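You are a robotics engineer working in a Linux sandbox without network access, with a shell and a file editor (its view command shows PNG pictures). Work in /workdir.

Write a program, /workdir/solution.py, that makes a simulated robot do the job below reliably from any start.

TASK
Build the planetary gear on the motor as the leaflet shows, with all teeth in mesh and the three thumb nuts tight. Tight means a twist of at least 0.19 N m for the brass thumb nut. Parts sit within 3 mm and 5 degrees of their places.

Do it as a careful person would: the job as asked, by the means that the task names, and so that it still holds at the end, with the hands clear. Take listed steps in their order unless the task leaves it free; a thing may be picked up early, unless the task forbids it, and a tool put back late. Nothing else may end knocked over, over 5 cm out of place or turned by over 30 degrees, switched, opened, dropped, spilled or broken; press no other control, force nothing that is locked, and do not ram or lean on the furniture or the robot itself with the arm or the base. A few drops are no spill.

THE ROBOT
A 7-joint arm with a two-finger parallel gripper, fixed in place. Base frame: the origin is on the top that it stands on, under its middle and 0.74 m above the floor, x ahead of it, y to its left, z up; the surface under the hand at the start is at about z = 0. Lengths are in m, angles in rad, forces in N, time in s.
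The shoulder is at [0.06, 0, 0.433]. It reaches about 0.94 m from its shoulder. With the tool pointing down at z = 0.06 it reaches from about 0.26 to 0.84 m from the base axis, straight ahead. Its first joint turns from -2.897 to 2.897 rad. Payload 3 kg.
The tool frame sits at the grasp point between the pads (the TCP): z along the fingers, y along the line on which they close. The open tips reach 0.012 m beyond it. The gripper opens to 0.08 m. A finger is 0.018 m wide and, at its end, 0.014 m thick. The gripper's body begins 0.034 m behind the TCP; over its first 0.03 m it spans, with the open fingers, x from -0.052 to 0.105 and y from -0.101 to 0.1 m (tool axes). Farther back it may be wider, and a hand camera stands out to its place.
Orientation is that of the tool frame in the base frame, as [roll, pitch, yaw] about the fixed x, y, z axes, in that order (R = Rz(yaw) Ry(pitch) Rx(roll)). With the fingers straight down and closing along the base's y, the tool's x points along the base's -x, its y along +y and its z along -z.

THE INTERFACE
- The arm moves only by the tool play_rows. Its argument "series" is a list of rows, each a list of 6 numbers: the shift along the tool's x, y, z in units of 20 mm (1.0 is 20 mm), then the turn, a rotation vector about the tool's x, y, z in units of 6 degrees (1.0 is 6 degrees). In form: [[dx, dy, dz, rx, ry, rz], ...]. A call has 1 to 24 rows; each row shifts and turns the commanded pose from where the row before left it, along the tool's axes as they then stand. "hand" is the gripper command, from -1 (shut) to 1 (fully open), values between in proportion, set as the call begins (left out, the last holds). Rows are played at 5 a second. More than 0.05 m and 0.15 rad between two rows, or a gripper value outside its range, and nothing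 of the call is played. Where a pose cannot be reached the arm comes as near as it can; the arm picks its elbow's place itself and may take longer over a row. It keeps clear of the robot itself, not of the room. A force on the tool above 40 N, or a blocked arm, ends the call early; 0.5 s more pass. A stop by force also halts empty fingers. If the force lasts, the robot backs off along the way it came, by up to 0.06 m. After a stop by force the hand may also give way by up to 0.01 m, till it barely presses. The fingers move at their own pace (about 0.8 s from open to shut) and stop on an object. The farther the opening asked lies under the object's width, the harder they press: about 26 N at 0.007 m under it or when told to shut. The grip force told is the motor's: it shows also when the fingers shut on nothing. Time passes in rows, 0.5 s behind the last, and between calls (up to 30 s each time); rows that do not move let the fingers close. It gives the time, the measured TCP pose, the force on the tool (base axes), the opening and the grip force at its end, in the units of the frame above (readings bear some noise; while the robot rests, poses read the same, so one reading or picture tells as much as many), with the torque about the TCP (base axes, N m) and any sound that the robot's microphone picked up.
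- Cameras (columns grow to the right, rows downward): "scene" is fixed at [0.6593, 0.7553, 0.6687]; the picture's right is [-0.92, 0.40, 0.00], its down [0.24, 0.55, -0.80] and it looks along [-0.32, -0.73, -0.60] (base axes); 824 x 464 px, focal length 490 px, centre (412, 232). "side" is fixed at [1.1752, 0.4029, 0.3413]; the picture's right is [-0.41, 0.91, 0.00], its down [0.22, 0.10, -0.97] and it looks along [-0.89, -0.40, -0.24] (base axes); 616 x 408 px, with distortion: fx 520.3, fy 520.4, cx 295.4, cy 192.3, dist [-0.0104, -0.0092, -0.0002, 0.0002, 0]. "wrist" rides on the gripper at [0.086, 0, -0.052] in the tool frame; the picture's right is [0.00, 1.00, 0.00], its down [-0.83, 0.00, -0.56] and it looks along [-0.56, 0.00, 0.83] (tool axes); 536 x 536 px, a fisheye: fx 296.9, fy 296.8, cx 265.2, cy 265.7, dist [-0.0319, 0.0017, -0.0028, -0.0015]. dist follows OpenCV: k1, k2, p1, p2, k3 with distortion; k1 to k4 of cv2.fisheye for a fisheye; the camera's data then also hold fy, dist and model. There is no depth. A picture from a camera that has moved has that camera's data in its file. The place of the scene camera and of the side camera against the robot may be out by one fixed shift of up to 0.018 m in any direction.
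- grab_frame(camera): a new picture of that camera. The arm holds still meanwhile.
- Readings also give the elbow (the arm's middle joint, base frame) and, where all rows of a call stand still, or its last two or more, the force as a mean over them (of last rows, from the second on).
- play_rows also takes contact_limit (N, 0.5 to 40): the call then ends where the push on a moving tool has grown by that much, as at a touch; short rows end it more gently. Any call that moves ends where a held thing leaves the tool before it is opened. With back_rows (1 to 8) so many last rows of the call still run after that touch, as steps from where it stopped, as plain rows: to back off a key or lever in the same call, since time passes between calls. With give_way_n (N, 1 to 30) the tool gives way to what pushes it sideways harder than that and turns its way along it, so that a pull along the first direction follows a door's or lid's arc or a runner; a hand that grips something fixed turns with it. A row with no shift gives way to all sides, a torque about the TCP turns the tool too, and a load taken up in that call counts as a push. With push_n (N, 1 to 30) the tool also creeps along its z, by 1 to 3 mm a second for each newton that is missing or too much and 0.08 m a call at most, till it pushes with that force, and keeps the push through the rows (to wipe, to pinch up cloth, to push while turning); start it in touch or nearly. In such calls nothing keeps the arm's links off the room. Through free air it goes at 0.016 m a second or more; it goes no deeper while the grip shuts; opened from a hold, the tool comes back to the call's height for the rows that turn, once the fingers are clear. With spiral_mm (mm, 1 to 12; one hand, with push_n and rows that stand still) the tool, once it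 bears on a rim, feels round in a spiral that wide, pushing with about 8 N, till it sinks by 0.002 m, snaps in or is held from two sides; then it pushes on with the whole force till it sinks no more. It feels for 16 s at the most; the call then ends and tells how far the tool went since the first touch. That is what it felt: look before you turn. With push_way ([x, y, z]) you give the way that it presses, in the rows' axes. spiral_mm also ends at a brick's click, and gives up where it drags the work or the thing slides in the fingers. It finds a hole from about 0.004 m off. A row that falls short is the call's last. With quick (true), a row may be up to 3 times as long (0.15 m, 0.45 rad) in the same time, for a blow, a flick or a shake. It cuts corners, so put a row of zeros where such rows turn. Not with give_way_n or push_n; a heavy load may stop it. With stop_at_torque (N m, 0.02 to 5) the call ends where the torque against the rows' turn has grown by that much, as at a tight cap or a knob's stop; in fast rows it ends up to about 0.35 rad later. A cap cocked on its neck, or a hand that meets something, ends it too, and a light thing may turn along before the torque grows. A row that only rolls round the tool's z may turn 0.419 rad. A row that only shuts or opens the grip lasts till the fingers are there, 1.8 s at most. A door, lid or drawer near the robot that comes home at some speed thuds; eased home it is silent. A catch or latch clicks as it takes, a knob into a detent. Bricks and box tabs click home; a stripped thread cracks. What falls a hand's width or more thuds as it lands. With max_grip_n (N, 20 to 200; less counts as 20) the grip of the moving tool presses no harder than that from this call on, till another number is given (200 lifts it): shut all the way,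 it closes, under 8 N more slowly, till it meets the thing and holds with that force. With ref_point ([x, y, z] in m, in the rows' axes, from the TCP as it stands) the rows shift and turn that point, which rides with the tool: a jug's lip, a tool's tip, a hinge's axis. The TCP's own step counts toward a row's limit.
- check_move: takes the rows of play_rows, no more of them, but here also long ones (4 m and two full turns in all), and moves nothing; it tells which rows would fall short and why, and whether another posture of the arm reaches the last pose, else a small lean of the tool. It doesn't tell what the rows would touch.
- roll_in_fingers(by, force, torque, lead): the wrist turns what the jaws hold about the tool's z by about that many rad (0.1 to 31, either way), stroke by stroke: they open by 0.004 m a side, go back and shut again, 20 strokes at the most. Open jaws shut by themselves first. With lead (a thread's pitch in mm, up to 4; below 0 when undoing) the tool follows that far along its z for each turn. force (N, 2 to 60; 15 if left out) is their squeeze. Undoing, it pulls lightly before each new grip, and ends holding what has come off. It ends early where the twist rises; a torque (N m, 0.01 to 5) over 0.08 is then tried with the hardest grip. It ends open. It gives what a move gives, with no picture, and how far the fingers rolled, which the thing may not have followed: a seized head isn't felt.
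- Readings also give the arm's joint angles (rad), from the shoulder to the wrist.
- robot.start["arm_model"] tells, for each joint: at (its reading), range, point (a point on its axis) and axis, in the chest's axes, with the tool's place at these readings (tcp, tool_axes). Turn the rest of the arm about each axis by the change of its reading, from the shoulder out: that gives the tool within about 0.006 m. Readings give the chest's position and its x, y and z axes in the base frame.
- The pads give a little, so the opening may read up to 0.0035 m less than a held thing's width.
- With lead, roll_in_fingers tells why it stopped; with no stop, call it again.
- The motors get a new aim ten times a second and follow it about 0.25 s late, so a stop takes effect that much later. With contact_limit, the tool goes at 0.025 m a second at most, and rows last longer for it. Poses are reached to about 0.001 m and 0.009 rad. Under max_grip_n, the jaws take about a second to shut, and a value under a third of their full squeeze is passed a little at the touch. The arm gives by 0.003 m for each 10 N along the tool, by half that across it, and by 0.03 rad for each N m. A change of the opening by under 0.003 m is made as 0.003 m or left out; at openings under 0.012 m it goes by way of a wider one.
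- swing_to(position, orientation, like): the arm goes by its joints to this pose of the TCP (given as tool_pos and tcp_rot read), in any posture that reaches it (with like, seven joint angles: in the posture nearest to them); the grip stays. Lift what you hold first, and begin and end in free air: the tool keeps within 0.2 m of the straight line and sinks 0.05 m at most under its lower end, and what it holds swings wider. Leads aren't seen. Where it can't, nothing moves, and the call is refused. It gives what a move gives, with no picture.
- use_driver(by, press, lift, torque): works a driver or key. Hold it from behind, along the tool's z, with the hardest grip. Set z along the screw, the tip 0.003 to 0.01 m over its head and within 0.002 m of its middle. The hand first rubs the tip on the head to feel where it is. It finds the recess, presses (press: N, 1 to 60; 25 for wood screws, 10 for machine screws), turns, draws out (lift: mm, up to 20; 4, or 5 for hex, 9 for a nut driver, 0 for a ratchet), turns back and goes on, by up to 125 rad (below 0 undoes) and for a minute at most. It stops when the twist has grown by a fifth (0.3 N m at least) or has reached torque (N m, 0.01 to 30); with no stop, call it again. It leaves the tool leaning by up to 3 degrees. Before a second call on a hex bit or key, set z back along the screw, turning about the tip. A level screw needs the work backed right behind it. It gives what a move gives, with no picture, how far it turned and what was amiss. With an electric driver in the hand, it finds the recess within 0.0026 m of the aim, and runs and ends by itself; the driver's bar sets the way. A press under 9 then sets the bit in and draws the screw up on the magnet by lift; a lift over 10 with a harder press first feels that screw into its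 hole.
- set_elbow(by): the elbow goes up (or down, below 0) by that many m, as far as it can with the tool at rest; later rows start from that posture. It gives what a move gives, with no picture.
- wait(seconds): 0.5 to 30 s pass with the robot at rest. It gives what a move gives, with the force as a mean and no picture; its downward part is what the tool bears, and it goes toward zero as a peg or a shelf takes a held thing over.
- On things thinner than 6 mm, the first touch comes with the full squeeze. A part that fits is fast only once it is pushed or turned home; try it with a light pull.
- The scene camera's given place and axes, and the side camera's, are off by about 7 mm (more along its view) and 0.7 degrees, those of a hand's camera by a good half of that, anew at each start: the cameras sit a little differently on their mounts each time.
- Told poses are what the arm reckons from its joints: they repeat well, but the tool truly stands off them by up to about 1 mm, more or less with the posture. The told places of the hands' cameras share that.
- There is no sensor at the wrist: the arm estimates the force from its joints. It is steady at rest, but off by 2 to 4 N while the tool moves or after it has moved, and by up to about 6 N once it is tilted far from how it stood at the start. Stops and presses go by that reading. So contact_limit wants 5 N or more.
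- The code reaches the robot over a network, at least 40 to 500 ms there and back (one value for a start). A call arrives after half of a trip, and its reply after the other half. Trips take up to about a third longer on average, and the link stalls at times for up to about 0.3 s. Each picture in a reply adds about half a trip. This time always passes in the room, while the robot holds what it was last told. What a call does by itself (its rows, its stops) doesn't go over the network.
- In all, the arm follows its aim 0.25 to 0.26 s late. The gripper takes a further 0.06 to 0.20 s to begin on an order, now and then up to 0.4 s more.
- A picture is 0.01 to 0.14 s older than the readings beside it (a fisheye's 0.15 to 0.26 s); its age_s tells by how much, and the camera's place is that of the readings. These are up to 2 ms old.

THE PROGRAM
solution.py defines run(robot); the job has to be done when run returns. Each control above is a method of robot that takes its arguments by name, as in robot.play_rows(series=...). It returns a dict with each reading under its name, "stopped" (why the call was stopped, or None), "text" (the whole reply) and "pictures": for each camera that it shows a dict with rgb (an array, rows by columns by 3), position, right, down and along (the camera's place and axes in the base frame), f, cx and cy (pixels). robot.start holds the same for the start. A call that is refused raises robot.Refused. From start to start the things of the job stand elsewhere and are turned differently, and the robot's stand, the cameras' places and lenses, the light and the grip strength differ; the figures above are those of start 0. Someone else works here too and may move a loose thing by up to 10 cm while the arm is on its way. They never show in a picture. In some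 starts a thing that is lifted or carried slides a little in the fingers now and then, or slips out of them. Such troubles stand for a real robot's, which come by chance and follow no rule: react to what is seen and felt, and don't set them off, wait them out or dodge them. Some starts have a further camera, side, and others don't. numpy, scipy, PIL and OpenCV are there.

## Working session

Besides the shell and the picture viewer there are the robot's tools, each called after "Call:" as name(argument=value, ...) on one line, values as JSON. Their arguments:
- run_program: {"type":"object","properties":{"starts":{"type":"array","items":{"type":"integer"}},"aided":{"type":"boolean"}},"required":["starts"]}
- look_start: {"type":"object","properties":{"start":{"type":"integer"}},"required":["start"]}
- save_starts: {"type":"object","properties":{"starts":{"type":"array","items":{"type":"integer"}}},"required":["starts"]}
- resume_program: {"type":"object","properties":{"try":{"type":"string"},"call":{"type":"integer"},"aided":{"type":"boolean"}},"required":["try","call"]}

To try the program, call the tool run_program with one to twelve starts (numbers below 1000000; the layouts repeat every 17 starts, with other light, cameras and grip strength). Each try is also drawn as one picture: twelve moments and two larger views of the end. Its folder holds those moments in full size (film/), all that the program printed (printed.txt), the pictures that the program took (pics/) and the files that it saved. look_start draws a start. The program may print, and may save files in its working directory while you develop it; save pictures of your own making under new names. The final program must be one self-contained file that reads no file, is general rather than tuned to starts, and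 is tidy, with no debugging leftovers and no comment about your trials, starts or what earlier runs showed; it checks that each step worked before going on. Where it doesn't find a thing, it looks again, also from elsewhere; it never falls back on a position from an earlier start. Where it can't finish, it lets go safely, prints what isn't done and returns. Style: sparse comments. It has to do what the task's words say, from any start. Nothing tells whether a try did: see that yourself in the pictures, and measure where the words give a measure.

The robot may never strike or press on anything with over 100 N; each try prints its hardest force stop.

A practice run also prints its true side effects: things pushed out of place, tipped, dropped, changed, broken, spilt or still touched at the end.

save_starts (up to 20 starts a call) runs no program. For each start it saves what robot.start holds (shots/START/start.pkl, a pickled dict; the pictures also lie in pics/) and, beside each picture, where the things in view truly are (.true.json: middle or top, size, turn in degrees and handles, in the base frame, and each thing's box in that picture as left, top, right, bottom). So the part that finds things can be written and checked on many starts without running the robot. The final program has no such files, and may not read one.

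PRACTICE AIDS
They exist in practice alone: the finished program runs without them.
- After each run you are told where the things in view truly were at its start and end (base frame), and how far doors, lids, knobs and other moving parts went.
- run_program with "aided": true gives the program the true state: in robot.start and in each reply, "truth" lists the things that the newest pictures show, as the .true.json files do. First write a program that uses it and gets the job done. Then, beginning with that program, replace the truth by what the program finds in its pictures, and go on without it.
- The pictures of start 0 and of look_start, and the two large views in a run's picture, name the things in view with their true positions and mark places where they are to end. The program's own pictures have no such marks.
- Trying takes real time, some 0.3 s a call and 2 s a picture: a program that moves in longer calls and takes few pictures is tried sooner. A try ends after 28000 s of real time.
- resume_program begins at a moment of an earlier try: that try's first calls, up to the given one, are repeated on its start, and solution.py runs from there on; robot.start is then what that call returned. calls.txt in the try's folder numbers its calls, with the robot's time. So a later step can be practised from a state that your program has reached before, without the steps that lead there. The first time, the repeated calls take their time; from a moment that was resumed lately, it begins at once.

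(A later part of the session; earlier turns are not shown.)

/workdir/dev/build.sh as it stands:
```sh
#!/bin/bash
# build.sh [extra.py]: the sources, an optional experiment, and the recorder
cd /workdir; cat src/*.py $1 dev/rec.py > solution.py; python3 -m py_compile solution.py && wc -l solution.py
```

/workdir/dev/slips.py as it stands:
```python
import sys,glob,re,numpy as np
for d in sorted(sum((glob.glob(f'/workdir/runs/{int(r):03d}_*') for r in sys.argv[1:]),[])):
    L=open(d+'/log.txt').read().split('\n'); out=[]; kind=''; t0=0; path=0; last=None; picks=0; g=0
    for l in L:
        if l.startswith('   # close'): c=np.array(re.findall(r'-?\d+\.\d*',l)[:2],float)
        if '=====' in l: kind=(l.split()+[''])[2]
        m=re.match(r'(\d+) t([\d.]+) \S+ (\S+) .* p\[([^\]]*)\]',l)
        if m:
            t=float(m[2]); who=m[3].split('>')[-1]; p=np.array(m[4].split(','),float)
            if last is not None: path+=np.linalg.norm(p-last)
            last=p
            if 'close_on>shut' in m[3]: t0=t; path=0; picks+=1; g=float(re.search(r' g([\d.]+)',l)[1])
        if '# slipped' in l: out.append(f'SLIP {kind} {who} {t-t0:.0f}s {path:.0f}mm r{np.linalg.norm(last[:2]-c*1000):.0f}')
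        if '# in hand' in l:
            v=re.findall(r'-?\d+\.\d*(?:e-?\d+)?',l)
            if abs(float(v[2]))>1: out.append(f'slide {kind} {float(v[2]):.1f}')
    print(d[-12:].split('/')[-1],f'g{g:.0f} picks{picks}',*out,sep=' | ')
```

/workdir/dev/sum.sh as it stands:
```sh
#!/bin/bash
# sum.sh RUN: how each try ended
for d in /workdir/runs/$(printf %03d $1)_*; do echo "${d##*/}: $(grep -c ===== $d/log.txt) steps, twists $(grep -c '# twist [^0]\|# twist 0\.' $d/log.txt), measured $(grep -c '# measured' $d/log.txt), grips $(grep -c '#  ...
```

Call:
run_program(starts=[17,102,40,108], aided=true)

```text
start 17: the program ran to its end; ended at 299 s after 151 calls; force stops 0; side effects: none; picture: runs/026_start17/film.png
truly, at the start (base frame, m): sun gear middle [0.316, -0.211, 0.009], turned 52.0 degrees; ring gear middle [0.435, 0.219, 0.009], turned 69.0 degrees; retainer middle [0.554, 0.32, 0.005], turned 36.0 degrees; brass bush middle [0.462, -0.101, 0.01], turned 77.0 degrees; planet gear middle [0.504, 0.096, 0.009], turned -175.0 degrees; brass bush middle [0.346, -0.138, 0.01], turned 117.0 degrees; planet gear middle [0.023, -0.267, 0.009], turned 117.0 degrees; brass bush middle [0.235, -0.105, 0.01], turned -149.0 degrees; planet gear middle [0.17, 0.067, 0.009], turned -121.0 degrees; brass thumb nut middle [0.403, -0.137, 0.007], turned -133.0 degrees; brass thumb nut middle [0.197, -0.169, 0.007], turned -7.0 degrees; brass thumb nut middle [0.235, -0.306, 0.007], turned -136.0 degrees
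truly, at the end (base frame, m): sun gear middle [0.316, -0.211, 0.009], turned 52.0 degrees; ring gear middle [0.435, 0.219, 0.009], turned 69.0 degrees; retainer middle [0.554, 0.32, 0.005], turned 36.0 degrees; brass bush middle [0.462, -0.101, 0.01], turned 77.0 degrees; planet gear middle [0.504, 0.096, 0.009], turned -175.0 degrees; brass bush middle [0.346, -0.138, 0.01], turned 117.0 degrees; planet gear middle [0.023, -0.267, 0.009], turned 117.0 degrees; brass bush middle [0.167, -0.342, 0.01], turned 172.0 degrees; planet gear middle [0.306, 0.277, 0.009], turned -87.0 degrees; brass thumb nut middle [0.403, -0.137, 0.007], turned -133.0 degrees; brass thumb nut middle [0.267, -0.382, 0.007], turned -24.0 degrees; brass thumb nut middle [0.235, -0.306, 0.007], turned -136.0 degrees; sticky notes middle [0.269, -0.622, 0.005], turned -142.0 degrees; leaflet middle [0.637, -0.213, 0.133], turned -131.0 degrees

start 102: the program ran to its end; ended at 277 s after 136 calls; force stops 0; side effects: none; picture: runs/026_start102/film.png
truly, at the start (base frame, m): sun gear middle [0.316, -0.211, 0.009], turned 52.0 degrees; ring gear middle [0.435, 0.219, 0.009], turned 69.0 degrees; retainer middle [0.554, 0.32, 0.005], turned 36.0 degrees; brass bush middle [0.462, -0.101, 0.01], turned 77.0 degrees; planet gear middle [0.504, 0.096, 0.009], turned -175.0 degrees; brass bush middle [0.346, -0.138, 0.01], turned 117.0 degrees; planet gear middle [0.023, -0.267, 0.009], turned 117.0 degrees; brass bush middle [0.235, -0.105, 0.01], turned -149.0 degrees; planet gear middle [0.17, 0.067, 0.009], turned -121.0 degrees; brass thumb nut middle [0.403, -0.137, 0.007], turned -133.0 degrees; brass thumb nut middle [0.197, -0.169, 0.007], turned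 -7.0 degrees; brass thumb nut middle [0.235, -0.306, 0.007], turned -136.0 degrees; sticky notes middle [0.269, -0.622, 0.005], turned -142.0 degrees
truly, at the end (base frame, m): sun gear middle [0.316, -0.211, 0.009], turned 52.0 degrees; ring gear middle [0.435, 0.219, 0.009], turned 69.0 degrees; retainer middle [0.554, 0.32, 0.005], turned 36.0 degrees; brass bush middle [0.462, -0.101, 0.01], turned 77.0 degrees; planet gear middle [0.504, 0.096, 0.009], turned -175.0 degrees; brass bush middle [0.346, -0.138, 0.01], turned 117.0 degrees; planet gear middle [0.023, -0.267, 0.009], turned 117.0 degrees; brass bush middle [0.266, -0.381, 0.01], turned 179.0 degrees; planet gear middle [0.305, 0.286, 0.009], turned -84.0 degrees; brass thumb nut middle [0.403, -0.137, 0.007], turned -133.0 degrees; brass thumb nut middle [0.167, -0.362, 0.007], turned -34.0 degrees; brass thumb nut middle [0.235, -0.306, 0.007], turned -136.0 degrees; sticky notes middle [0.269, -0.622, 0.005], turned -142.0 degrees

start 40: the program ran to its end; ended at 336 s after 172 calls; force stops 0; side effects: none; picture: runs/026_start40/film.png
truly, at the start (base frame, m): sun gear middle [0.468, 0.353, 0.009], turned 66.0 degrees; ring gear middle [0.243, 0.139, 0.009], turned 41.0 degrees; retainer middle [0.286, -0.057, 0.005], turned -36.0 degrees; brass bush middle [0.48, 0.585, 0.01], turned 93.0 degrees; planet gear middle [0.758, 0.349, 0.009], turned 41.0 degrees; brass bush middle [0.419, 0.095, 0.01], turned 2.0 degrees; planet gear middle [0.485, 0.209, 0.009], turned -96.0 degrees; brass bush middle [0.369, 0.436, 0.01], turned -161.0 degrees; planet gear middle [0.552, 0.299, 0.009], turned -170.0 degrees; brass thumb nut middle [0.177, 0.213, 0.007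], turned -56.0 degrees; brass thumb nut middle [0.465, 0.444, 0.007], turned 130.0 degrees; brass thumb nut middle [0.556, 0.507, 0.007], turned -179.0 degrees; leaflet middle [0.177, 0.452, 0.133], turned 52.0 degrees
truly, at the end (base frame, m): sun gear middle [0.468, 0.353, 0.009], turned 66.0 degrees; ring gear middle [0.531, 0.044, 0.009], turned -44.0 degrees; retainer middle [0.448, -0.106, 0.005], turned 14.0 degrees; brass bush middle [0.48, 0.585, 0.01], turned 93.0 degrees; planet gear middle [0.758, 0.349, 0.009], turned 41.0 degrees; brass bush middle [0.419, 0.095, 0.01], turned 2.0 degrees; planet gear middle [0.485, 0.209, 0.009], turned -96.0 degrees; brass bush middle [0.369, 0.436, 0.01], turned -161.0 degrees; planet gear middle [0.552, 0.299, 0.009], turned -170.0 degrees; brass thumb nut middle [0.571, 0.165, 0.007], turned -21.0 degrees; brass thumb nut middle [0.465, 0.444, 0.007], turned 130.0 degrees; brass thumb nut middle [0.556, 0.507, 0.007], turned -179.0 degrees

start 108: the program ran to its end; ended at 408 s after 179 calls; force stops 0; side effects: none; picture: runs/026_start108/film.png
truly, at the start (base frame, m): sun gear middle [0.468, 0.353, 0.009], turned 66.0 degrees; ring gear middle [0.243, 0.139, 0.009], turned 41.0 degrees; retainer middle [0.286, -0.057, 0.005], turned -36.0 degrees; brass bush middle [0.48, 0.585, 0.01], turned 93.0 degrees; planet gear middle [0.758, 0.349, 0.009], turned 41.0 degrees; brass bush middle [0.419, 0.095, 0.01], turned 2.0 degrees; planet gear middle [0.485, 0.209, 0.009], turned -96.0 degrees; brass bush middle [0.369, 0.436, 0.01], turned -161.0 degrees; planet gear middle [0.552, 0.299, 0.009], turned -170.0 degrees; brass thumb nut middle [0.177, 0.213, 0.007],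 turned -56.0 degrees; brass thumb nut middle [0.465, 0.444, 0.007], turned 130.0 degrees; brass thumb nut middle [0.556, 0.507, 0.007], turned -179.0 degrees
truly, at the end (base frame, m): sun gear middle [0.468, 0.353, 0.009], turned 66.0 degrees; ring gear middle [0.28, 0.162, 0.009], turned 41.0 degrees; retainer middle [0.449, -0.107, 0.005], turned 13.0 degrees; brass bush middle [0.48, 0.585, 0.01], turned 93.0 degrees; planet gear middle [0.758, 0.349, 0.009], turned 41.0 degrees; brass bush middle [0.419, 0.095, 0.01], turned 2.0 degrees; planet gear middle [0.485, 0.209, 0.009], turned -96.0 degrees; brass bush middle [0.369, 0.436, 0.01], turned -161.0 degrees; planet gear middle [0.552, 0.299, 0.009], turned -170.0 degrees; brass thumb nut middle [0.179, 0.217, 0.007], turned -62.0 degrees; brass thumb nut middle [0.465, 0.444, 0.007], turned 130.0 degrees; brass thumb nut middle [0.556, 0.507, 0.007], turned -179.0 degrees; leaflet middle [0.177, 0.452, 0.133], turned 52.0 degrees
```

```bash
cd /workdir/dev; for s in 17 102 40 108; do echo "--- $s"; python3 brief.py 26_$s; done
```

```text
--- 17
|new bush [ 0.463 -0.101] 31| |new planet [0.505 0.096] 30| |new nut [ 0.403 -0.137] 29| |new bush [ 0.346 -0.138] 28| |new bush [ 0.233 -0.106] 26| |new nut [ 0.196 -0.169] 23| |new sun [ 0.315 -0.211] 22| |new ring [0.435 0.221] 19| |new nut [ 0.234 -0.306] 15| |new planet [0.166 0.068] 12| |new retainer [0.558 0.313 ] 10| |new planet [ 0.021 -0.267] 2| 
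==(40) planet 0 i0.99 G44(0.85,0,-5) b1.00 g1.00 i1.00 G63(0,0,-4) b0.98 g0.84 |FETCHED True| 
==(76) bush 1 i0.83 G80(-0.3,0,-1) b0.74 g0.53 i0.84 G101(0,0,3) b0.68 g0.64 |FETCHED True| 
==(114) nut 2 i0.83 G116(-0.15,0,-1) b1.00 g0.96 i0.83 G137(0,0,3) b1.00 g0.90 |FETCHED True|
--- 102
|new planet [0.505 0.095] 34| |new bush [ 0.463 -0.102] 31| |new nut [ 0.403 -0.138] 29| |new bush [ 0.346 -0.139] 28| |new bush [ 0.233 -0.107] 25| |new ring [0.435 0.220] 20| |new sun [ 0.315 -0.213 ] 19| |new nut [ 0.196 -0.170] 18| |new planet [0.167 0.067 ] 13| |new retainer [0.558 0.311] 11| |new nut [ 0.234 -0.308] 10| |new planet [ 0.021 -0.269] 2| 
==(40) planet 0 i1.00 G44(0.85,0,-5) b1.00 g1.00 |slipped Slipped(array([ 0.306, 0.277, 0.168, -| |new planet [0.305 0.286] 25| 
==(60) bush 1 i0.91 G63(-0.3,0,-1) b0.87 g0.69 i0.96 G84(0,0,3) b0.87 g0.92 |FETCHED True| 
==(97) nut 2 i0.81 G101(-0.15,0,-1) b0.95 g0.89 i0.78 G122(0,0,3) b0.99 g0.97 |FETCHED True|
--- 40
|new sun [0.468 0.354] 33| |new bush [0.368 0.438 ] 32| |new planet [0.554 0.299] 31| |new nut [0.465 0.445] 30| |new bush [0.419 0.092] 27| |new planet [0.485 0.208] 27| |new nut [0.176 0.213] 25| |new nut [0.556 0.508] 19| |new ring [0.240 0.137] 14| |new bush [0.480 0.586] 14| |new planet [0.761 0.350] 9| |new retainer [ 0.281 -0.062] 6| 
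==(40) ring 0 i0.93 G44(0,0,-3) b0.90 g0.85 |FETCHED True| 
==(61) retainer 1 i0.84 G65(0,0,-2) b0.91 g0.89 i0.83 G84(0,0,5) b0.84 g0.77 |FETCHED True| 
==(97) nut 2 i0.78 G101(-0.4,2.2,0) b1.00 SHORT:takeB@179,213,43 i0.78 G117(-0.4,-2.2,0) b0.99 SHORT:takeB@178,213,43 i0.75 G133(-0.5,2.2,0) b0.96 g0.79 i0.82 G158(0,0,-5) b0.95 g0.92 |FETCHED True|
--- 108
|new bush [0.368 0.437] 31| |new sun [0.468 0.354] 31| |new planet [0.554 0.299] 30| |new planet [0.485 0.208] 30| |new nut [0.465 0.445 ] 29| |new bush [0.419 0.092] 27| |new nut [0.176 0.212] 25| |new nut [0.556 0.508] 19| |new ring [0.240 0.137 ] 14| |new bush [0.480 0.586] 13| |new planet [0.762 0.350] 9| |new retainer [ 0.280 -0.064 ] 6| 
==(42) ring 0 i0.95 G46(0,0,-3) b0.92 g0.88 |FETCHED True| |slipped Slipped(array([0.299, 0.173, 0.157, 0.| 
==(57) retainer 1 i0.85 G60(0,0,-2) b0.02 |new retainer [ 0.273 -0.153] 19| |new ring [0.279 0.164] 4| i0.82 G73(0,0,4) b0.84 g0.83 |FETCHED True| 
==(89) nut 2 i0.74 G93(-0.4,2.2,0) b0.96 SHORT:takeB@179,213,43 i0.78 G109(-0.4,-2.2,0) b0.99 SHORT:takeB@178,213,42 i0.82 G125(0.3,2.2,5) b0.84 SHORT:takeB@178,212,22 i0.79 G141(0.3,-2.2,5) b0.87 SHORT:takeB@179,213,22 i0.74 G157(0.4,2.2,5) b0.72 g0.69 |slipped Slipped(array([0.177, 0.212, 0.042, 2.| |new nut [0.177 0.216] 18|
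```

```bash
cd /workdir; dev/build.sh
```

```text
1676 solution.py
```

Call:
run_program(starts=[204,210,216,217,218,219,220,233,234,235,236,237], aided=true)

```text
start 204: the program ran to its end; ended at 1549 s after 667 calls; force stops 0; side effects: none; picture: runs/027_start204/film.png
truly, at the start (base frame, m): sun gear middle [0.316, -0.211, 0.009], turned 52.0 degrees; ring gear middle [0.435, 0.219, 0.009], turned 69.0 degrees; retainer middle [0.554, 0.32, 0.005], turned 36.0 degrees; brass bush middle [0.462, -0.101, 0.01], turned 77.0 degrees; planet gear middle [0.504, 0.096, 0.009], turned -175.0 degrees; brass bush middle [0.346, -0.138, 0.01], turned 117.0 degrees; planet gear middle [0.023, -0.267, 0.009], turned 117.0 degrees; brass bush middle [0.235, -0.105, 0.01], turned -149.0 degrees; planet gear middle [0.17, 0.067, 0.009], turned -121.0 degrees; brass thumb nut middle [0.403, -0.137, 0.007], turned -133.0 degrees; brass thumb nut middle [0.197, -0.169, 0.007], turned -7.0 degrees; brass thumb nut middle [0.235, -0.306, 0.007], turned -136.0 degrees
truly, at the end (base frame, m): sun gear middle [0.407, 0.018, 0.081], turned -135.0 degrees; ring gear middle [0.406, 0.019, 0.081], turned -35.0 degrees; retainer middle [0.409, 0.026, 0.096], turned -16.0 degrees; brass bush middle [0.428, -0.003, 0.081], turned -88.0 degrees; planet gear middle [0.428, -0.003, 0.081], turned -60.0 degrees; planet gear middle [0.378, 0.01, 0.081], turned 58.0 degrees; brass bush middle [0.378, 0.011, 0.081], turned -98.0 degrees; planet gear middle [0.414, 0.047, 0.081], turned -60.0 degrees; brass thumb nut middle [0.428, -0.003, 0.108], turned -163.0 degrees; brass thumb nut middle [0.378, 0.01, 0.108], turned 60.0 degrees; brass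 thumb nut middle [0.414, 0.047, 0.108], turned -54.0 degrees; leaflet middle [0.637, -0.213, 0.133], turned -131.0 degrees

start 210: the program ran to its end; ended at 1682 s after 693 calls; force stops 0; side effects: none; picture: runs/027_start210/film.png
truly, at the start (base frame, m): sun gear middle [0.468, 0.353, 0.009], turned 66.0 degrees; ring gear middle [0.243, 0.139, 0.009], turned 41.0 degrees; retainer middle [0.286, -0.057, 0.005], turned -36.0 degrees; brass bush middle [0.48, 0.585, 0.01], turned 93.0 degrees; planet gear middle [0.758, 0.349, 0.009], turned 41.0 degrees; brass bush middle [0.419, 0.095, 0.01], turned 2.0 degrees; planet gear middle [0.485, 0.209, 0.009], turned -96.0 degrees; brass bush middle [0.369, 0.436, 0.01], turned -161.0 degrees; planet gear middle [0.552, 0.299, 0.009], turned -170.0 degrees; brass thumb nut middle [0.177, 0.213, 0.007], turned -56.0 degrees; brass thumb nut middle [0.465, 0.444, 0.007], turned 130.0 degrees; brass thumb nut middle [0.556, 0.507, 0.007], turned -179.0 degrees
truly, at the end (base frame, m): sun gear middle [0.371, 0.265, 0.081], turned 45.0 degrees; ring gear middle [0.372, 0.265, 0.081], turned -5.0 degrees; retainer middle [0.369, 0.257, 0.096], turned 165.0 degrees; brass bush middle [0.4, 0.273, 0.081], turned 63.0 degrees; planet gear middle [0.4, 0.273, 0.081], turned -31.0 degrees; brass bush middle [0.363, 0.236, 0.081], turned 107.0 degrees; planet gear middle [0.351, 0.286, 0.081], turned -122.0 degrees; brass bush middle [0.35, 0.286, 0.081], turned -160.0 degrees; planet gear middle [0.364, 0.236, 0.081], turned -149.0 degrees; brass thumb nut middle [0.4, 0.273, 0.108], turned 7.0 degrees; brass thumb nut middle [0.35, 0.286, 0.108], turned 87.0 degrees; brass thumb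 nut middle [0.363, 0.236, 0.108], turned -172.0 degrees; leaflet middle [0.177, 0.452, 0.133], turned 52.0 degrees

start 216: the program ran to its end; ended at 1828 s after 774 calls; force stops 0; side effects: none; picture: runs/027_start216/film.png
truly, at the start (base frame, m): sun gear middle [0.157, 0.572, 0.009], turned -158.0 degrees; ring gear middle [0.389, 0.44, 0.009], turned -69.0 degrees; retainer middle [0.307, 0.214, 0.005], turned 162.0 degrees; brass bush middle [0.218, 0.593, 0.01], turned 38.0 degrees; planet gear middle [0.341, 0.747, 0.009], turned 169.0 degrees; brass bush middle [0.054, 0.483, 0.01], turned 142.0 degrees; planet gear middle [0.027, 0.576, 0.009], turned -12.0 degrees; brass bush middle [0.083, 0.598, 0.01], turned 148.0 degrees; planet gear middle [0.083, 0.775, 0.009], turned 43.0 degrees; brass thumb nut middle [0.366, 0.566, 0.007], turned 76.0 degrees; brass thumb nut middle [0.189, 0.705, 0.007], turned 109.0 degrees; brass thumb nut middle [0.176, 0.758, 0.007], turned 11.0 degrees
truly, at the end (base frame, m): sun gear middle [0.175, 0.45, 0.081], turned 90.0 degrees; ring gear middle [0.175, 0.45, 0.081], turned 30.0 degrees; retainer middle [0.18, 0.457, 0.096], turned -31.0 degrees; brass bush middle [0.19, 0.424, 0.081], turned 127.0 degrees; planet gear middle [0.19, 0.475, 0.081], turned 134.0 degrees; planet gear middle [0.146, 0.45, 0.081], turned -15.0 degrees; brass bush middle [0.19, 0.475, 0.081], turned 133.0 degrees; planet gear middle [0.19, 0.424, 0.081], turned -14.0 degrees; brass thumb nut middle [0.145, 0.45, 0.108], turned 111.0 degrees; brass thumb nut middle [0.19, 0.424, 0.108], turned 126.0 degrees; brass thumb nut middle [0.19, 0.476, 0.108], turned -62.0 degrees; leaflet middle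 [-0.14, 0.442, 0.133], turned 87.0 degrees

start 217: the program ran to its end; ended at 1529 s after 586 calls; force stops 0; side effects: none; picture: runs/027_start217/film.png
truly, at the start (base frame, m): sun gear middle [0.407, 0.613, 0.009], turned 19.0 degrees; ring gear middle [0.191, 0.314, 0.009], turned -145.0 degrees; retainer middle [-0.068, 0.428, 0.005], turned -103.0 degrees; brass bush middle [0.322, 0.59, 0.01], turned -28.0 degrees; planet gear middle [0.04, 0.37, 0.009], turned -106.0 degrees; brass bush middle [0.255, 0.483, 0.01], turned 134.0 degrees; planet gear middle [0.106, 0.636, 0.009], turned -44.0 degrees; brass bush middle [0.225, 0.553, 0.01], turned 171.0 degrees; planet gear middle [0.274, 0.528, 0.009], turned -100.0 degrees; brass thumb nut middle [0.25, 0.684, 0.007], turned 105.0 degrees; brass thumb nut middle [0.252, 0.758, 0.007], turned -11.0 degrees; brass thumb nut middle [0.472, 0.496, 0.007], turned 127.0 degrees; leaflet middle [-0.083, 0.726, 0.133], turned 48.0 degrees
truly, at the end (base frame, m): sun gear middle [0.088, 0.477, 0.081], turned 44.0 degrees; ring gear middle [0.089, 0.477, 0.081], turned 75.0 degrees; retainer middle [0.097, 0.479, 0.096], turned -76.0 degrees; brass bush middle [0.117, 0.485, 0.081], turned -73.0 degrees; planet gear middle [0.068, 0.499, 0.081], turned 0.0 degrees; brass bush middle [0.081, 0.448, 0.081], turned -18.0 degrees; planet gear middle [0.081, 0.449, 0.081], turned 92.0 degrees; brass bush middle [0.068, 0.499, 0.081], turned -41.0 degrees; planet gear middle [0.117, 0.485, 0.081], turned -149.0 degrees; brass thumb nut middle [0.067, 0.499, 0.108], turned 133.0 degrees; brass thumb nut middle [0.081, 0.448, 0.108], turned -43.0 degrees; brass thumb nut middle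 [0.117, 0.485, 0.108], turned 175.0 degrees; leaflet middle [-0.083, 0.726, 0.133], turned 48.0 degrees

start 218: the program ran to its end; ended at 1449 s after 667 calls; force stops 0; side effects: none; picture: runs/027_start218/film.png
truly, at the start (base frame, m): sun gear middle [0.593, 0.005, 0.009], turned -73.0 degrees; ring gear middle [0.181, -0.314, 0.009], turned -56.0 degrees; retainer middle [0.284, -0.154, 0.005], turned 84.0 degrees; brass bush middle [0.549, -0.262, 0.01], turned -122.0 degrees; planet gear middle [0.595, -0.099, 0.009], turned 142.0 degrees; brass bush middle [0.668, -0.196, 0.01], turned -80.0 degrees; planet gear middle [0.354, -0.294, 0.009], turned -41.0 degrees; brass bush middle [0.706, -0.006, 0.01], turned 18.0 degrees; planet gear middle [0.688, -0.06, 0.009], turned 126.0 degrees; brass thumb nut middle [0.621, -0.243, 0.007], turned -174.0 degrees; brass thumb nut middle [0.429, -0.004, 0.007], turned 12.0 degrees; brass thumb nut middle [0.872, -0.149, 0.007], turned -147.0 degrees; leaflet middle [0.472, 0.151, 0.133], turned -2.0 degrees
truly, at the end (base frame, m): sun gear middle [0.45, -0.175, 0.081], turned 0.0 degrees; ring gear middle [0.45, -0.176, 0.081], turned 70.0 degrees; retainer middle [0.45, -0.166, 0.096], turned 0.0 degrees; brass bush middle [0.45, -0.145, 0.081], turned -159.0 degrees; planet gear middle [0.424, -0.19, 0.081], turned 106.0 degrees; brass bush middle [0.424, -0.19, 0.081], turned -37.0 degrees; planet gear middle [0.45, -0.145, 0.081], turned 134.0 degrees; brass bush middle [0.476, -0.19, 0.081], turned -87.0 degrees; planet gear middle [0.476, -0.19, 0.081], turned 105.0 degrees; brass thumb nut middle [0.424, -0.19, 0.108], turned -143.0 degrees; brass thumb nut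 middle [0.45, -0.145, 0.108], turned -68.0 degrees; brass thumb nut middle [0.476, -0.19, 0.108], turned -172.0 degrees; leaflet middle [0.472, 0.151, 0.133], turned -2.0 degrees

start 219: the program ran to its end; ended at 1668 s after 738 calls; force stops 0; side effects: none; picture: runs/027_start219/film.png
truly, at the start (base frame, m): sun gear middle [0.525, 0.558, 0.009], turned 91.0 degrees; ring gear middle [0.331, 0.341, 0.009], turned 28.0 degrees; retainer middle [0.268, 0.005, 0.005], turned -1.0 degrees; brass bush middle [0.534, 0.091, 0.01], turned -84.0 degrees; planet gear middle [0.555, 0.351, 0.009], turned -40.0 degrees; brass bush middle [0.759, 0.404, 0.01], turned 3.0 degrees; planet gear middle [0.675, 0.29, 0.009], turned 125.0 degrees; brass bush middle [0.562, 0.197, 0.01], turned 15.0 degrees; planet gear middle [0.443, 0.395, 0.009], turned -116.0 degrees; brass thumb nut middle [0.518, 0.173, 0.007], turned 66.0 degrees; brass thumb nut middle [0.574, 0.52, 0.007], turned -48.0 degrees; brass thumb nut middle [0.49, 0.447, 0.007], turned -22.0 degrees
truly, at the end (base frame, m): sun gear middle [0.406, 0.23, 0.081], turned 42.0 degrees; ring gear middle [0.407, 0.229, 0.081], turned -75.0 degrees; retainer middle [0.404, 0.221, 0.096], turned 165.0 degrees; brass bush middle [0.398, 0.201, 0.081], turned -30.0 degrees; planet gear middle [0.399, 0.2, 0.081], turned -27.0 degrees; brass bush middle [0.435, 0.237, 0.081], turned -60.0 degrees; planet gear middle [0.435, 0.237, 0.081], turned 120.0 degrees; brass bush middle [0.385, 0.251, 0.081], turned 121.0 degrees; planet gear middle [0.386, 0.251, 0.081], turned -89.0 degrees; brass thumb nut middle [0.385, 0.251, 0.108], turned 4.0 degrees; brass thumb nut middle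 [0.436, 0.238, 0.108], turned -42.0 degrees; brass thumb nut middle [0.399, 0.201, 0.108], turned -17.0 degrees; leaflet middle [0.205, 0.491, 0.133], turned 41.0 degrees

start 220: the program ran to its end; ended at 1480 s after 657 calls; force stops 0; side effects: none; picture: runs/027_start220/film.png
truly, at the start (base frame, m): sun gear middle [0.859, 0.26, 0.009], turned -122.0 degrees; ring gear middle [0.221, 0.202, 0.009], turned 154.0 degrees; retainer middle [0.061, 0.369, 0.005], turned -3.0 degrees; brass bush middle [0.724, 0.18, 0.01], turned -93.0 degrees; planet gear middle [0.436, 0.031, 0.009], turned -31.0 degrees; brass bush middle [0.732, 0.408, 0.01], turned 138.0 degrees; planet gear middle [0.452, 0.102, 0.009], turned 110.0 degrees; brass bush middle [0.569, 0.414, 0.01], turned -22.0 degrees; planet gear middle [0.563, 0.251, 0.009], turned -33.0 degrees; brass thumb nut middle [0.816, 0.077, 0.007], turned 176.0 degrees; brass thumb nut middle [0.339, 0.398, 0.007], turned 38.0 degrees; brass thumb nut middle [0.79, 0.176, 0.007], turned 4.0 degrees
truly, at the end (base frame, m): sun gear middle [0.4, 0.275, 0.081], turned 180.0 degrees; ring gear middle [0.399, 0.276, 0.081], turned 10.0 degrees; retainer middle [0.399, 0.284, 0.096], turned 0.0 degrees; brass bush middle [0.374, 0.261, 0.081], turned 102.0 degrees; planet gear middle [0.425, 0.261, 0.081], turned -74.0 degrees; brass bush middle [0.426, 0.26, 0.081], turned -163.0 degrees; planet gear middle [0.374, 0.261, 0.081], turned -16.0 degrees; brass bush middle [0.4, 0.305, 0.081], turned 9.0 degrees; planet gear middle [0.4, 0.305, 0.081], turned 16.0 degrees; brass thumb nut middle [0.426, 0.26, 0.108], turned 163.0 degrees; brass thumb nut middle [0.4, 0.305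, 0.108], turned 137.0 degrees; brass thumb nut middle [0.374, 0.26, 0.108], turned -19.0 degrees; leaflet middle [0.307, 0.602, 0.133], turned -4.0 degrees

start 233: the program ran to its end; ended at 1686 s after 662 calls; force stops 0; side effects: none; picture: runs/027_start233/film.png
truly, at the start (base frame, m): sun gear middle [0.157, 0.572, 0.009], turned -158.0 degrees; ring gear middle [0.389, 0.44, 0.009], turned -69.0 degrees; retainer middle [0.307, 0.214, 0.005], turned 162.0 degrees; brass bush middle [0.217, 0.594, 0.01], turned 38.0 degrees; planet gear middle [0.34, 0.747, 0.009], turned 169.0 degrees; brass bush middle [0.054, 0.483, 0.01], turned 142.0 degrees; planet gear middle [0.027, 0.576, 0.009], turned -12.0 degrees; brass bush middle [0.083, 0.598, 0.01], turned 148.0 degrees; planet gear middle [0.083, 0.775, 0.009], turned 43.0 degrees; brass thumb nut middle [0.366, 0.566, 0.007], turned 76.0 degrees; brass thumb nut middle [0.189, 0.705, 0.007], turned 109.0 degrees; brass thumb nut middle [0.175, 0.758, 0.007], turned 11.0 degrees; leaflet middle [-0.14, 0.442, 0.133], turned 87.0 degrees
truly, at the end (base frame, m): sun gear middle [0.175, 0.45, 0.081], turned 90.0 degrees; ring gear middle [0.175, 0.45, 0.081], turned 30.0 degrees; retainer middle [0.18, 0.457, 0.096], turned -30.0 degrees; brass bush middle [0.19, 0.424, 0.081], turned 127.0 degrees; planet gear middle [0.19, 0.475, 0.081], turned 134.0 degrees; brass bush middle [0.145, 0.45, 0.081], turned -53.0 degrees; planet gear middle [0.146, 0.45, 0.081], turned -16.0 degrees; brass bush middle [0.19, 0.476, 0.081], turned 132.0 degrees; planet gear middle [0.19, 0.424, 0.081], turned -14.0 degrees; brass thumb nut middle [0.145, 0.45, 0.108], turned 111.0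 degrees; brass thumb nut middle [0.19, 0.424, 0.108], turned 124.0 degrees; brass thumb nut middle [0.19, 0.476, 0.108], turned -63.0 degrees; leaflet middle [-0.14, 0.442, 0.133], turned 87.0 degrees

start 234: the program ran to its end; ended at 1624 s after 674 calls; force stops 0; side effects: none; picture: runs/027_start234/film.png
truly, at the start (base frame, m): sun gear middle [0.407, 0.613, 0.009], turned 19.0 degrees; ring gear middle [0.191, 0.314, 0.009], turned -145.0 degrees; retainer middle [-0.068, 0.428, 0.005], turned -103.0 degrees; brass bush middle [0.322, 0.59, 0.01], turned -28.0 degrees; planet gear middle [0.04, 0.37, 0.009], turned -106.0 degrees; brass bush middle [0.255, 0.483, 0.01], turned 134.0 degrees; planet gear middle [0.106, 0.636, 0.009], turned -44.0 degrees; brass bush middle [0.225, 0.553, 0.01], turned 171.0 degrees; planet gear middle [0.274, 0.528, 0.009], turned -100.0 degrees; brass thumb nut middle [0.25, 0.684, 0.007], turned 105.0 degrees; brass thumb nut middle [0.252, 0.758, 0.007], turned -11.0 degrees; brass thumb nut middle [0.472, 0.496, 0.007], turned 127.0 degrees; leaflet middle [-0.083, 0.726, 0.133], turned 48.0 degrees
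truly, at the end (base frame, m): sun gear middle [0.088, 0.477, 0.081], turned 45.0 degrees; ring gear middle [0.088, 0.477, 0.081], turned 75.0 degrees; retainer middle [0.097, 0.479, 0.096], turned -75.0 degrees; brass bush middle [0.117, 0.485, 0.081], turned -73.0 degrees; planet gear middle [0.067, 0.498, 0.081], turned 0.0 degrees; brass bush middle [0.081, 0.449, 0.081], turned -17.0 degrees; planet gear middle [0.081, 0.449, 0.081], turned 90.0 degrees; brass bush middle [0.067, 0.499, 0.081], turned -36.0 degrees; planet gear middle [0.117, 0.485, 0.081], turned -151.0 degrees; brass thumb nut middle [0.067, 0.499, 0.108], turned 137.0 degrees; brass thumb nut middle [0.081, 0.448, 0.108], turned -59.0 degrees; brass thumb nut middle [0.117, 0.485, 0.108], turned 178.0 degrees; leaflet middle [-0.083, 0.726, 0.133], turned 48.0 degrees

start 235: the program ran to its end; ended at 1530 s after 675 calls; force stops 0; side effects: none; picture: runs/027_start235/film.png
truly, at the start (base frame, m): sun gear middle [0.593, 0.005, 0.009], turned -73.0 degrees; ring gear middle [0.18, -0.314, 0.009], turned -56.0 degrees; retainer middle [0.284, -0.154, 0.005], turned 84.0 degrees; brass bush middle [0.549, -0.262, 0.01], turned -122.0 degrees; planet gear middle [0.595, -0.1, 0.009], turned 142.0 degrees; brass bush middle [0.668, -0.196, 0.01], turned -80.0 degrees; planet gear middle [0.354, -0.294, 0.009], turned -41.0 degrees; brass bush middle [0.706, -0.007, 0.01], turned 18.0 degrees; planet gear middle [0.688, -0.06, 0.009], turned 126.0 degrees; brass thumb nut middle [0.62, -0.243, 0.007], turned -174.0 degrees; brass thumb nut middle [0.429, -0.004, 0.007], turned 12.0 degrees; brass thumb nut middle [0.872, -0.149, 0.007], turned -147.0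 degrees; leaflet middle [0.472, 0.151, 0.133], turned -2.0 degrees
truly, at the end (base frame, m): sun gear middle [0.45, -0.175, 0.081], turned -1.0 degrees; ring gear middle [0.45, -0.176, 0.081], turned 70.0 degrees; retainer middle [0.45, -0.166, 0.096], turned 0.0 degrees; brass bush middle [0.45, -0.145, 0.081], turned -166.0 degrees; planet gear middle [0.45, -0.145, 0.081], turned 165.0 degrees; brass bush middle [0.424, -0.19, 0.081], turned -38.0 degrees; planet gear middle [0.476, -0.19, 0.081], turned -105.0 degrees; brass bush middle [0.476, -0.19, 0.081], turned -87.0 degrees; planet gear middle [0.424, -0.19, 0.081], turned 167.0 degrees; brass thumb nut middle [0.424, -0.19, 0.108], turned -149.0 degrees; brass thumb nut middle [0.45, -0.145, 0.108], turned -74.0 degrees; brass thumb nut middle [0.476, -0.19, 0.108], turned -177.0 degrees; leaflet middle [0.472, 0.151, 0.133], turned -2.0 degrees

start 236: the program ran to its end; ended at 1625 s after 624 calls; force stops 0; side effects: none; picture: runs/027_start236/film.png
truly, at the start (base frame, m): sun gear middle [0.525, 0.558, 0.009], turned 91.0 degrees; ring gear middle [0.331, 0.341, 0.009], turned 28.0 degrees; retainer middle [0.268, 0.005, 0.005], turned -1.0 degrees; brass bush middle [0.534, 0.091, 0.01], turned -84.0 degrees; planet gear middle [0.555, 0.351, 0.009], turned -40.0 degrees; brass bush middle [0.759, 0.404, 0.01], turned 3.0 degrees; planet gear middle [0.675, 0.29, 0.009], turned 125.0 degrees; brass bush middle [0.562, 0.197, 0.01], turned 15.0 degrees; planet gear middle [0.443, 0.395, 0.009], turned -116.0 degrees; brass thumb nut middle [0.518, 0.173, 0.007], turned 66.0 degrees; brass thumb nut middle [0.574, 0.52, 0.007], turned -48.0 degrees;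 brass thumb nut middle [0.49, 0.447, 0.007], turned -22.0 degrees
truly, at the end (base frame, m): sun gear middle [0.406, 0.23, 0.081], turned 45.0 degrees; ring gear middle [0.407, 0.23, 0.081], turned -75.0 degrees; retainer middle [0.404, 0.221, 0.096], turned 165.0 degrees; brass bush middle [0.398, 0.201, 0.081], turned -25.0 degrees; planet gear middle [0.399, 0.2, 0.081], turned -30.0 degrees; brass bush middle [0.435, 0.238, 0.081], turned -59.0 degrees; planet gear middle [0.435, 0.237, 0.081], turned 120.0 degrees; brass bush middle [0.385, 0.251, 0.081], turned 126.0 degrees; planet gear middle [0.386, 0.251, 0.081], turned -89.0 degrees; brass thumb nut middle [0.385, 0.251, 0.108], turned -6.0 degrees; brass thumb nut middle [0.436, 0.238, 0.108], turned -52.0 degrees; brass thumb nut middle [0.399, 0.201, 0.108], turned -27.0 degrees; leaflet middle [0.205, 0.491, 0.133], turned 41.0 degrees

start 237: the program ran to its end; ended at 1732 s after 740 calls; force stops 1, the hardest at 40 N; side effects: none; picture: runs/027_start237/film.png
truly, at the start (base frame, m): sun gear middle [0.859, 0.26, 0.009], turned -122.0 degrees; ring gear middle [0.221, 0.202, 0.009], turned 154.0 degrees; retainer middle [0.061, 0.369, 0.005], turned -3.0 degrees; brass bush middle [0.724, 0.18, 0.01], turned -93.0 degrees; planet gear middle [0.436, 0.031, 0.009], turned -31.0 degrees; brass bush middle [0.732, 0.408, 0.01], turned 138.0 degrees; planet gear middle [0.452, 0.102, 0.009], turned 110.0 degrees; brass bush middle [0.569, 0.414, 0.01], turned -22.0 degrees; planet gear middle [0.563, 0.251, 0.009], turned -33.0 degrees; brass thumb nut middle [0.816, 0.077, 0.007], turned 176.0 degrees; brass thumb nut middle [0.339, 0.398, 0.007], turned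 38.0 degrees; brass thumb nut middle [0.79, 0.176, 0.007], turned 4.0 degrees
truly, at the end (base frame, m): sun gear middle [0.4, 0.275, 0.081], turned 0.0 degrees; ring gear middle [0.4, 0.275, 0.081], turned -20.0 degrees; retainer middle [0.4, 0.284, 0.096], turned -1.0 degrees; brass bush middle [0.374, 0.26, 0.081], turned 102.0 degrees; planet gear middle [0.426, 0.26, 0.081], turned -75.0 degrees; brass bush middle [0.426, 0.26, 0.081], turned 19.0 degrees; planet gear middle [0.374, 0.26, 0.081], turned -15.0 degrees; brass bush middle [0.4, 0.305, 0.081], turned 9.0 degrees; planet gear middle [0.4, 0.304, 0.081], turned 15.0 degrees; brass thumb nut middle [0.426, 0.26, 0.108], turned 138.0 degrees; brass thumb nut middle [0.4, 0.305, 0.108], turned 142.0 degrees; brass thumb nut middle [0.374, 0.26, 0.108], turned -17.0 degrees; leaflet middle [0.307, 0.602, 0.133], turned -4.0 degrees
```

```bash
cd /workdir/dev; ./sum.sh 27; python3 slips.py 27; grep -n -i "force" ../runs/027_start237/log.txt | grep -v "max_grip\|'force'" | cut -c1-330 | head
```

```text
027_start204: 13 steps, twists 1, measured 0, grips 15, strokes 21, refused 0, short 0 
027_start210: 13 steps, twists 0, measured 0, grips 18, strokes 18, refused 1, short 2 
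027_start216: 13 steps, twists 0, measured 0, grips 14, strokes 38, refused 0, short 0 
027_start217: 13 steps, twists 1, measured 0, grips 13, strokes 14, refused 0, short 0 
027_start218: 13 steps, twists 3, measured 0, grips 13, strokes 26, refused 0, short 0 
027_start219: 13 steps, twists 2, measured 0, grips 14, strokes 36, refused 0, short 0 
027_start220: 13 steps, twists 0, measured 0, grips 15, strokes 16, refused 0, short 0 
027_start233: 13 steps, twists 0, measured 0, grips 14, strokes 25, refused 0, short 0 
027_start234: 13 steps, twists 2, measured 1, grips 13, strokes 23, refused 0, short 0 
027_start235: 13 steps, twists 1, measured 1, grips 15, strokes 19, refused 0, short 0 
027_start236: 13 steps, twists 1, measured 1, grips 14, strokes 18, refused 0, short 0 
027_start237: 13 steps, twists 0, measured 0, grips 14, strokes 34, refused 0, short 0 
027_start204 | g32 picks15
027_start210 | g34 picks15
027_start216 | g21 picks13 | slide planet -2.5
027_start217 | g36 picks13
027_start218 | g29 picks13 | slide bush -5.5
027_start219 | g23 picks14 | slide sun -2.2
027_start220 | g38 picks15 | SLIP sun glide 9s 391mm r286 | slide sun -3.7 | SLIP ring rise 4s 175mm r98
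027_start233 | g28 picks13
027_start234 | g29 picks13
027_start235 | g37 picks15 | slide planet -5.1 | SLIP planet bring 16s 347mm r23
027_start236 | g42 picks14
027_start237 | g24 picks14
132:93 t175.4 play_ mount>fit_in>insert>sink n13 {'contact_limit': 8} p[374.7, 260.8, 115.4] r[3.14, -0.003, 0.524] F[1.2, -1.5, 1.5] T[0.1, 0.08, 0.08] w0.011 g23.8 stopped in row 6: the force on the tool changed by as much as was asked; the commanded pose now lies on the ro 
166:117 t223.3 play_ mount>fetch>set_down n13 {'contact_limit': 6} p[579.2, 154.7, 20.4] r[3.136, 0.152, -2.852] F[-0.3, 1.3, 1.7] T[-0.13, -0.12, 0.18] w0.0112 g23.6 stopped in row 13: the force on the tool changed by as much as was asked; the commanded pose now lies on the r 
199:141 t259.3 play_ mount>fit_in>insert>sink n13 {'contact_limit': 8} p[425.8, 260.6, 116.0] r[3.133, 0.001, 2.615] F[0.6, 0.2, -0.3] T[0.04, -0.05, 0.07] w0.0112 g23.9 stopped in row 6: the force on the tool changed by as much as was asked; the commanded pose now lies on the ro 
358:253 t464.6 play_ mount>fit_in>insert>sink n22 {'contact_limit': 8} p[374.7, 260.2, 110.2] r[-3.141, 0.0, 0.536] F[1.2, 1.1, 0.9] T[-0.21, 0.13, 0.04] w0.0328 g24.1 stopped in row 8: the force on the tool changed by as much as was asked; the commanded pose now lies on the ro 
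360:254 t466.7 play_ mount>fit_in>insert>sink n22 {'contact_limit': 8} p[374.6, 260.2, 109.7] r[3.14, 0.002, 0.536] F[1.1, 0.6, 0.1] T[-0.13, 0.05, 0.09] w0.0328 g23.3 stopped in row 6: the force on the tool changed by as much as was asked; the commanded pose now lies on the ro 
406:286 t518.5 play_ mount>fit_in>insert>sink n22 {'contact_limit': 8} p[426.8, 260.6, 110.3] r[-3.138, 0.0, 2.632] F[0.9, -0.4, -1.1] T[-0.03, 0.1, 0.12] w0.0328 g23.5 stopped in row 8: the force on the tool changed by as much as was asked; the commanded pose now lies on the ro 
408:287 t520.6 play_ mount>fit_in>insert>sink n22 {'contact_limit': 8} p[426.9, 260.5, 109.9] r[-3.138, 0.0, 2.632] F[0.7, -0.3, -1.0] T[-0.03, 0.08, 0.1] w0.0328 g24.2 stopped in row 6: the force on the tool changed by as much as was asked; the commanded pose now lies on the ro 
538:378 t684.5 play_ mount>fit_in>screw>sink n8 {'contact_limit': 8} p[400.1, 305.6, 122.3] r[-3.136, -0.009, -1.618] F[-0.4, -0.9, -0.1] T[0.13, -0.11, 0.25] w0.0241 g24.0 stopped in row 8: the force on the tool changed by as much as was asked; the commanded pose now lies on the ro 
600:430 t900.1 play_ mount>fit_in>tighten n1 {} p[400.1, 304.5, 116.8] r[3.14, 0.005, -1.501] F[1.8, -0.2, -0.4] T[0.1, 0.26, 0.22] w0.024 g23.7 stopped in row 1: the force on the tool passed its limit at 40 N (the readings are from after the stop); the c 
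845:635 t1408.7 play_ mount>fit_in>screw>sink n7 {'contact_limit': 8} p[426.2, 260.3, 122.3] r[3.14, 0.0, -1.738] F[-0.2, 0.5, 0.5] T[-0.06, 0.03, 0.11] w0.0242 g24.0 stopped in row 7: the force on the tool changed by as much as was asked; the commanded pose now lies on the ro 
```

```bash
cd /workdir/dev; sed -n 585,615p ../runs/027_start237/log.txt | cut -c1-260; ls ../runs/027_start237 | grep -v '^p0'; cat ../runs/027_start237/printed.txt
```

```text
417 t875.0 play_ mount>fit_in>tighten n6 {} p[399.9, 304.9, 116.3] r[3.14, 0.002, -2.021] F[-0.9, -0.2, -0.4] T[0.16, 0.03, 0.15] w0.0242 g24.0  
418 t876.9 play_ mount>fit_in>tighten n6 {} p[400.0, 305.2, 116.3] r[3.138, -0.003, -2.417] F[-0.7, -0.7, -0.1] T[0.06, -0.1, 0.22] w0.0238 g24.0  
   # stroke [24.2 23.8 24.2 23.8] 1
419 t878.4 play_ mount>fit_in>tighten>open n3 {'hand': -0.07499999999999984} p[400.0, 305.2, 116.3] r[3.138, -0.003, -2.428] F[-0.26, 0.08, -0.6] T[0.02, -0.13, -0.01] w0.0367 g0.1  
420 t881.7 play_ mount>fit_in>tighten n13 {} p[400.1, 305.6, 116.5] r[-3.138, -0.003, -0.827] F[-0.5, 0.4, -1.3] T[-0.1, -0.09, -0.02] w0.0367 g0.0  
421 t883.8 play_ mount>fit_in>tighten>shut n3 {'max_grip_n': 38, 'hand': -1.0} p[399.9, 305.4, 116.4] r[-3.14, -0.003, -0.827] F[-1.17, -0.08, -0.95] T[0.01, -0.17, 0.01] w0.0238 g23.9  
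422 t885.7 play_ mount>fit_in>tighten n6 {} p[400.3, 304.9, 116.6] r[-3.14, 0.0, -1.22] F[0.4, -1.0, -0.1] T[0.06, 0.04, 0.08] w0.0241 g23.8  
423 t887.7 play_ mount>fit_in>tighten n6 {} p[400.1, 304.8, 116.5] r[3.142, 0.002, -1.62] F[-0.1, -0.9, -0.9] T[0.05, 0.0, 0.02] w0.0242 g23.5  
424 t889.6 play_ mount>fit_in>tighten n6 {} p[400.2, 305.3, 116.4] r[-3.14, 0.002, -2.018] F[0.5, 1.4, -0.3] T[-0.14, 0.0, 0.16] w0.0241 g23.9  
425 t891.5 play_ mount>fit_in>tighten n6 {} p[400.1, 305.6, 116.4] r[-3.142, 0.005, -2.419] F[0.9, 1.0, -1.0] T[-0.14, -0.06, 0.2] w0.0238 g23.4  
   # stroke [24.1 24.2 24.1 23.8] 2
426 t893.0 play_ mount>fit_in>tighten>open n3 {'hand': -0.07499999999999984} p[400.2, 305.7, 116.4] r[3.141, -0.004, -2.421] F[-0.05, 1.49, -1.0] T[-0.24, -0.04, 0.09] w0.0367 g0.0  
427 t896.3 play_ mount>fit_in>tighten n13 {} p[400.6, 305.5, 116.7] r[-3.138, 0.0, -0.824] F[1.2, 0.4, -0.7] T[0.01, -0.04, 0.0] w0.0367 g0.0  
428 t898.0 play_ mount>fit_in>tighten>shut n3 {'max_grip_n': 38, 'hand': -1.0} p[400.1, 305.1, 116.7] r[-3.136, 0.0, -0.825] F[1.94, 0.89, -0.3] T[0.1, -0.07, 0.04] w0.0238 g24.1  
429 t898.9 play_ mount>fit_in>tighten n1 {} p[400.0, 305.1, 116.7] r[-3.14, 0.003, -1.227] F[0.9, 1.9, -1.3] T[-0.05, 0.04, -0.04] w0.0242 g24.3  
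430 t900.1 play_ mount>fit_in>tighten n1 {} p[400.1, 304.5, 116.8] r[3.14, 0.005, -1.501] F[1.8, -0.2, -0.4] T[0.1, 0.26, 0.22] w0.024 g23.7 stopped in row 1: the force on the tool passed its limit at 40 N (the readings are from after the stop); the c 
431 t901.3 play_ mount>fit_in>tighten n2 {} p[400.0, 305.6, 116.5] r[3.141, 0.0, -2.023] F[0.8, 0.0, -0.4] T[-0.1, -0.06, 0.31] w0.0241 g23.6  
432 t902.2 play_ mount>fit_in>tighten n1 {} p[400.1, 305.5, 116.5] r[3.14, 0.002, -2.432] F[0.2, 0.7, 0.1] T[-0.02, 0.09, -0.25] w0.0238 g24.5  
   # stroke [24.2 24.  24.1 23.8] 3
433 t903.9 play_ mount>fit_in>tighten>open n3 {'hand': -0.07499999999999984} p[400.1, 305.5, 116.5] r[-3.142, 0.002, -2.432] F[0.88, 0.48, 0.13] T[-0.11, 0.1, -0.18] w0.0367 g0.0  
434 t907.2 play_ mount>fit_in>tighten n13 {} p[400.2, 305.8, 116.5] r[-3.14, 0.0, -0.831] F[0.0, 0.6, -0.8] T[-0.09, -0.04, 0.0] w0.0367 g0.1  
435 t908.7 play_ mount>fit_in>tighten>shut n3 {'max_grip_n': 38, 'hand': -1.0} p[399.8, 305.4, 116.4] r[-3.14, 0.0, -0.833] F[-1.28, -0.53, -0.57] T[-0.03, -0.01, -0.09] w0.0238 g24.4  
436 t910.6 play_ mount>fit_in>tighten n6 {} p[399.8, 305.4, 116.4] r[-3.141, 0.003, -1.227] F[0.4, 0.0, 1.2] T[-0.05, 0.13, 0.0] w0.0242 g23.6  
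437 t912.5 play_ mount>fit_in>tighten n6 {} p[399.8, 305.1, 116.3] r[-3.14, 0.002, -1.625] F[1.5, -0.5, -0.4] T[0.09, 0.16, 0.15] w0.0242 g24.2  
438 t914.4 play_ mount>fit_in>tighten n6 {} p[400.1, 305.7, 116.3] r[-3.142, 0.003, -2.025] F[0.4, 0.1, -0.9] T[0.04, 0.03, 0.13] w0.024 g23.4  
439 t916.3 play_ mount>fit_in>tighten n6 {} p[400.0, 305.4, 116.2] r[3.14, -0.002, -2.43] F[0.3, -0.3, 0.1] T[-0.14, 0.07, 0.08] w0.0238 g23.8  
   # stroke [24.2 24.2 24.  23.8] 4
440 t918.0 play_ mount>fit_in>tighten>open n3 {'hand': -0.07499999999999984} p[400.1, 305.4, 116.2] r[3.14, -0.002, -2.43] F[1.21, 0.35, -0.5] T[-0.03, 0.15, -0.01] w0.0367 g0.0  
441 t921.4 play_ mount>fit_in>tighten n13 {} p[400.4, 305.8, 116.7] r[-3.137, -0.002, -0.833] F[-0.5, 0.2, -0.7] T[-0.07, -0.03, 0.0] w0.0367 g0.0  
442 t922.9 play_ mount>fit_in>tighten>shut n3 {'max_grip_n': 38, 'hand': -1.0} p[399.8, 305.3, 116.5] r[-3.138, -0.002, -0.834] F[-2.24, -1.13, -0.15] T[-0.21, 0.09, 0.0] w0.0238 g23.7  
443 t924.8 play_ mount>fit_in>tighten n6 {} p[399.9, 305.2, 116.4] r[-3.14, 0.002, -1.229] F[0.0, 0.5, 0.8] T[-0.23, 0.12, -0.01] w0.0242 g23.4  
calls.txt
film
film.png
log.txt
pics
printed.txt
solution.py
start.pkl
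```

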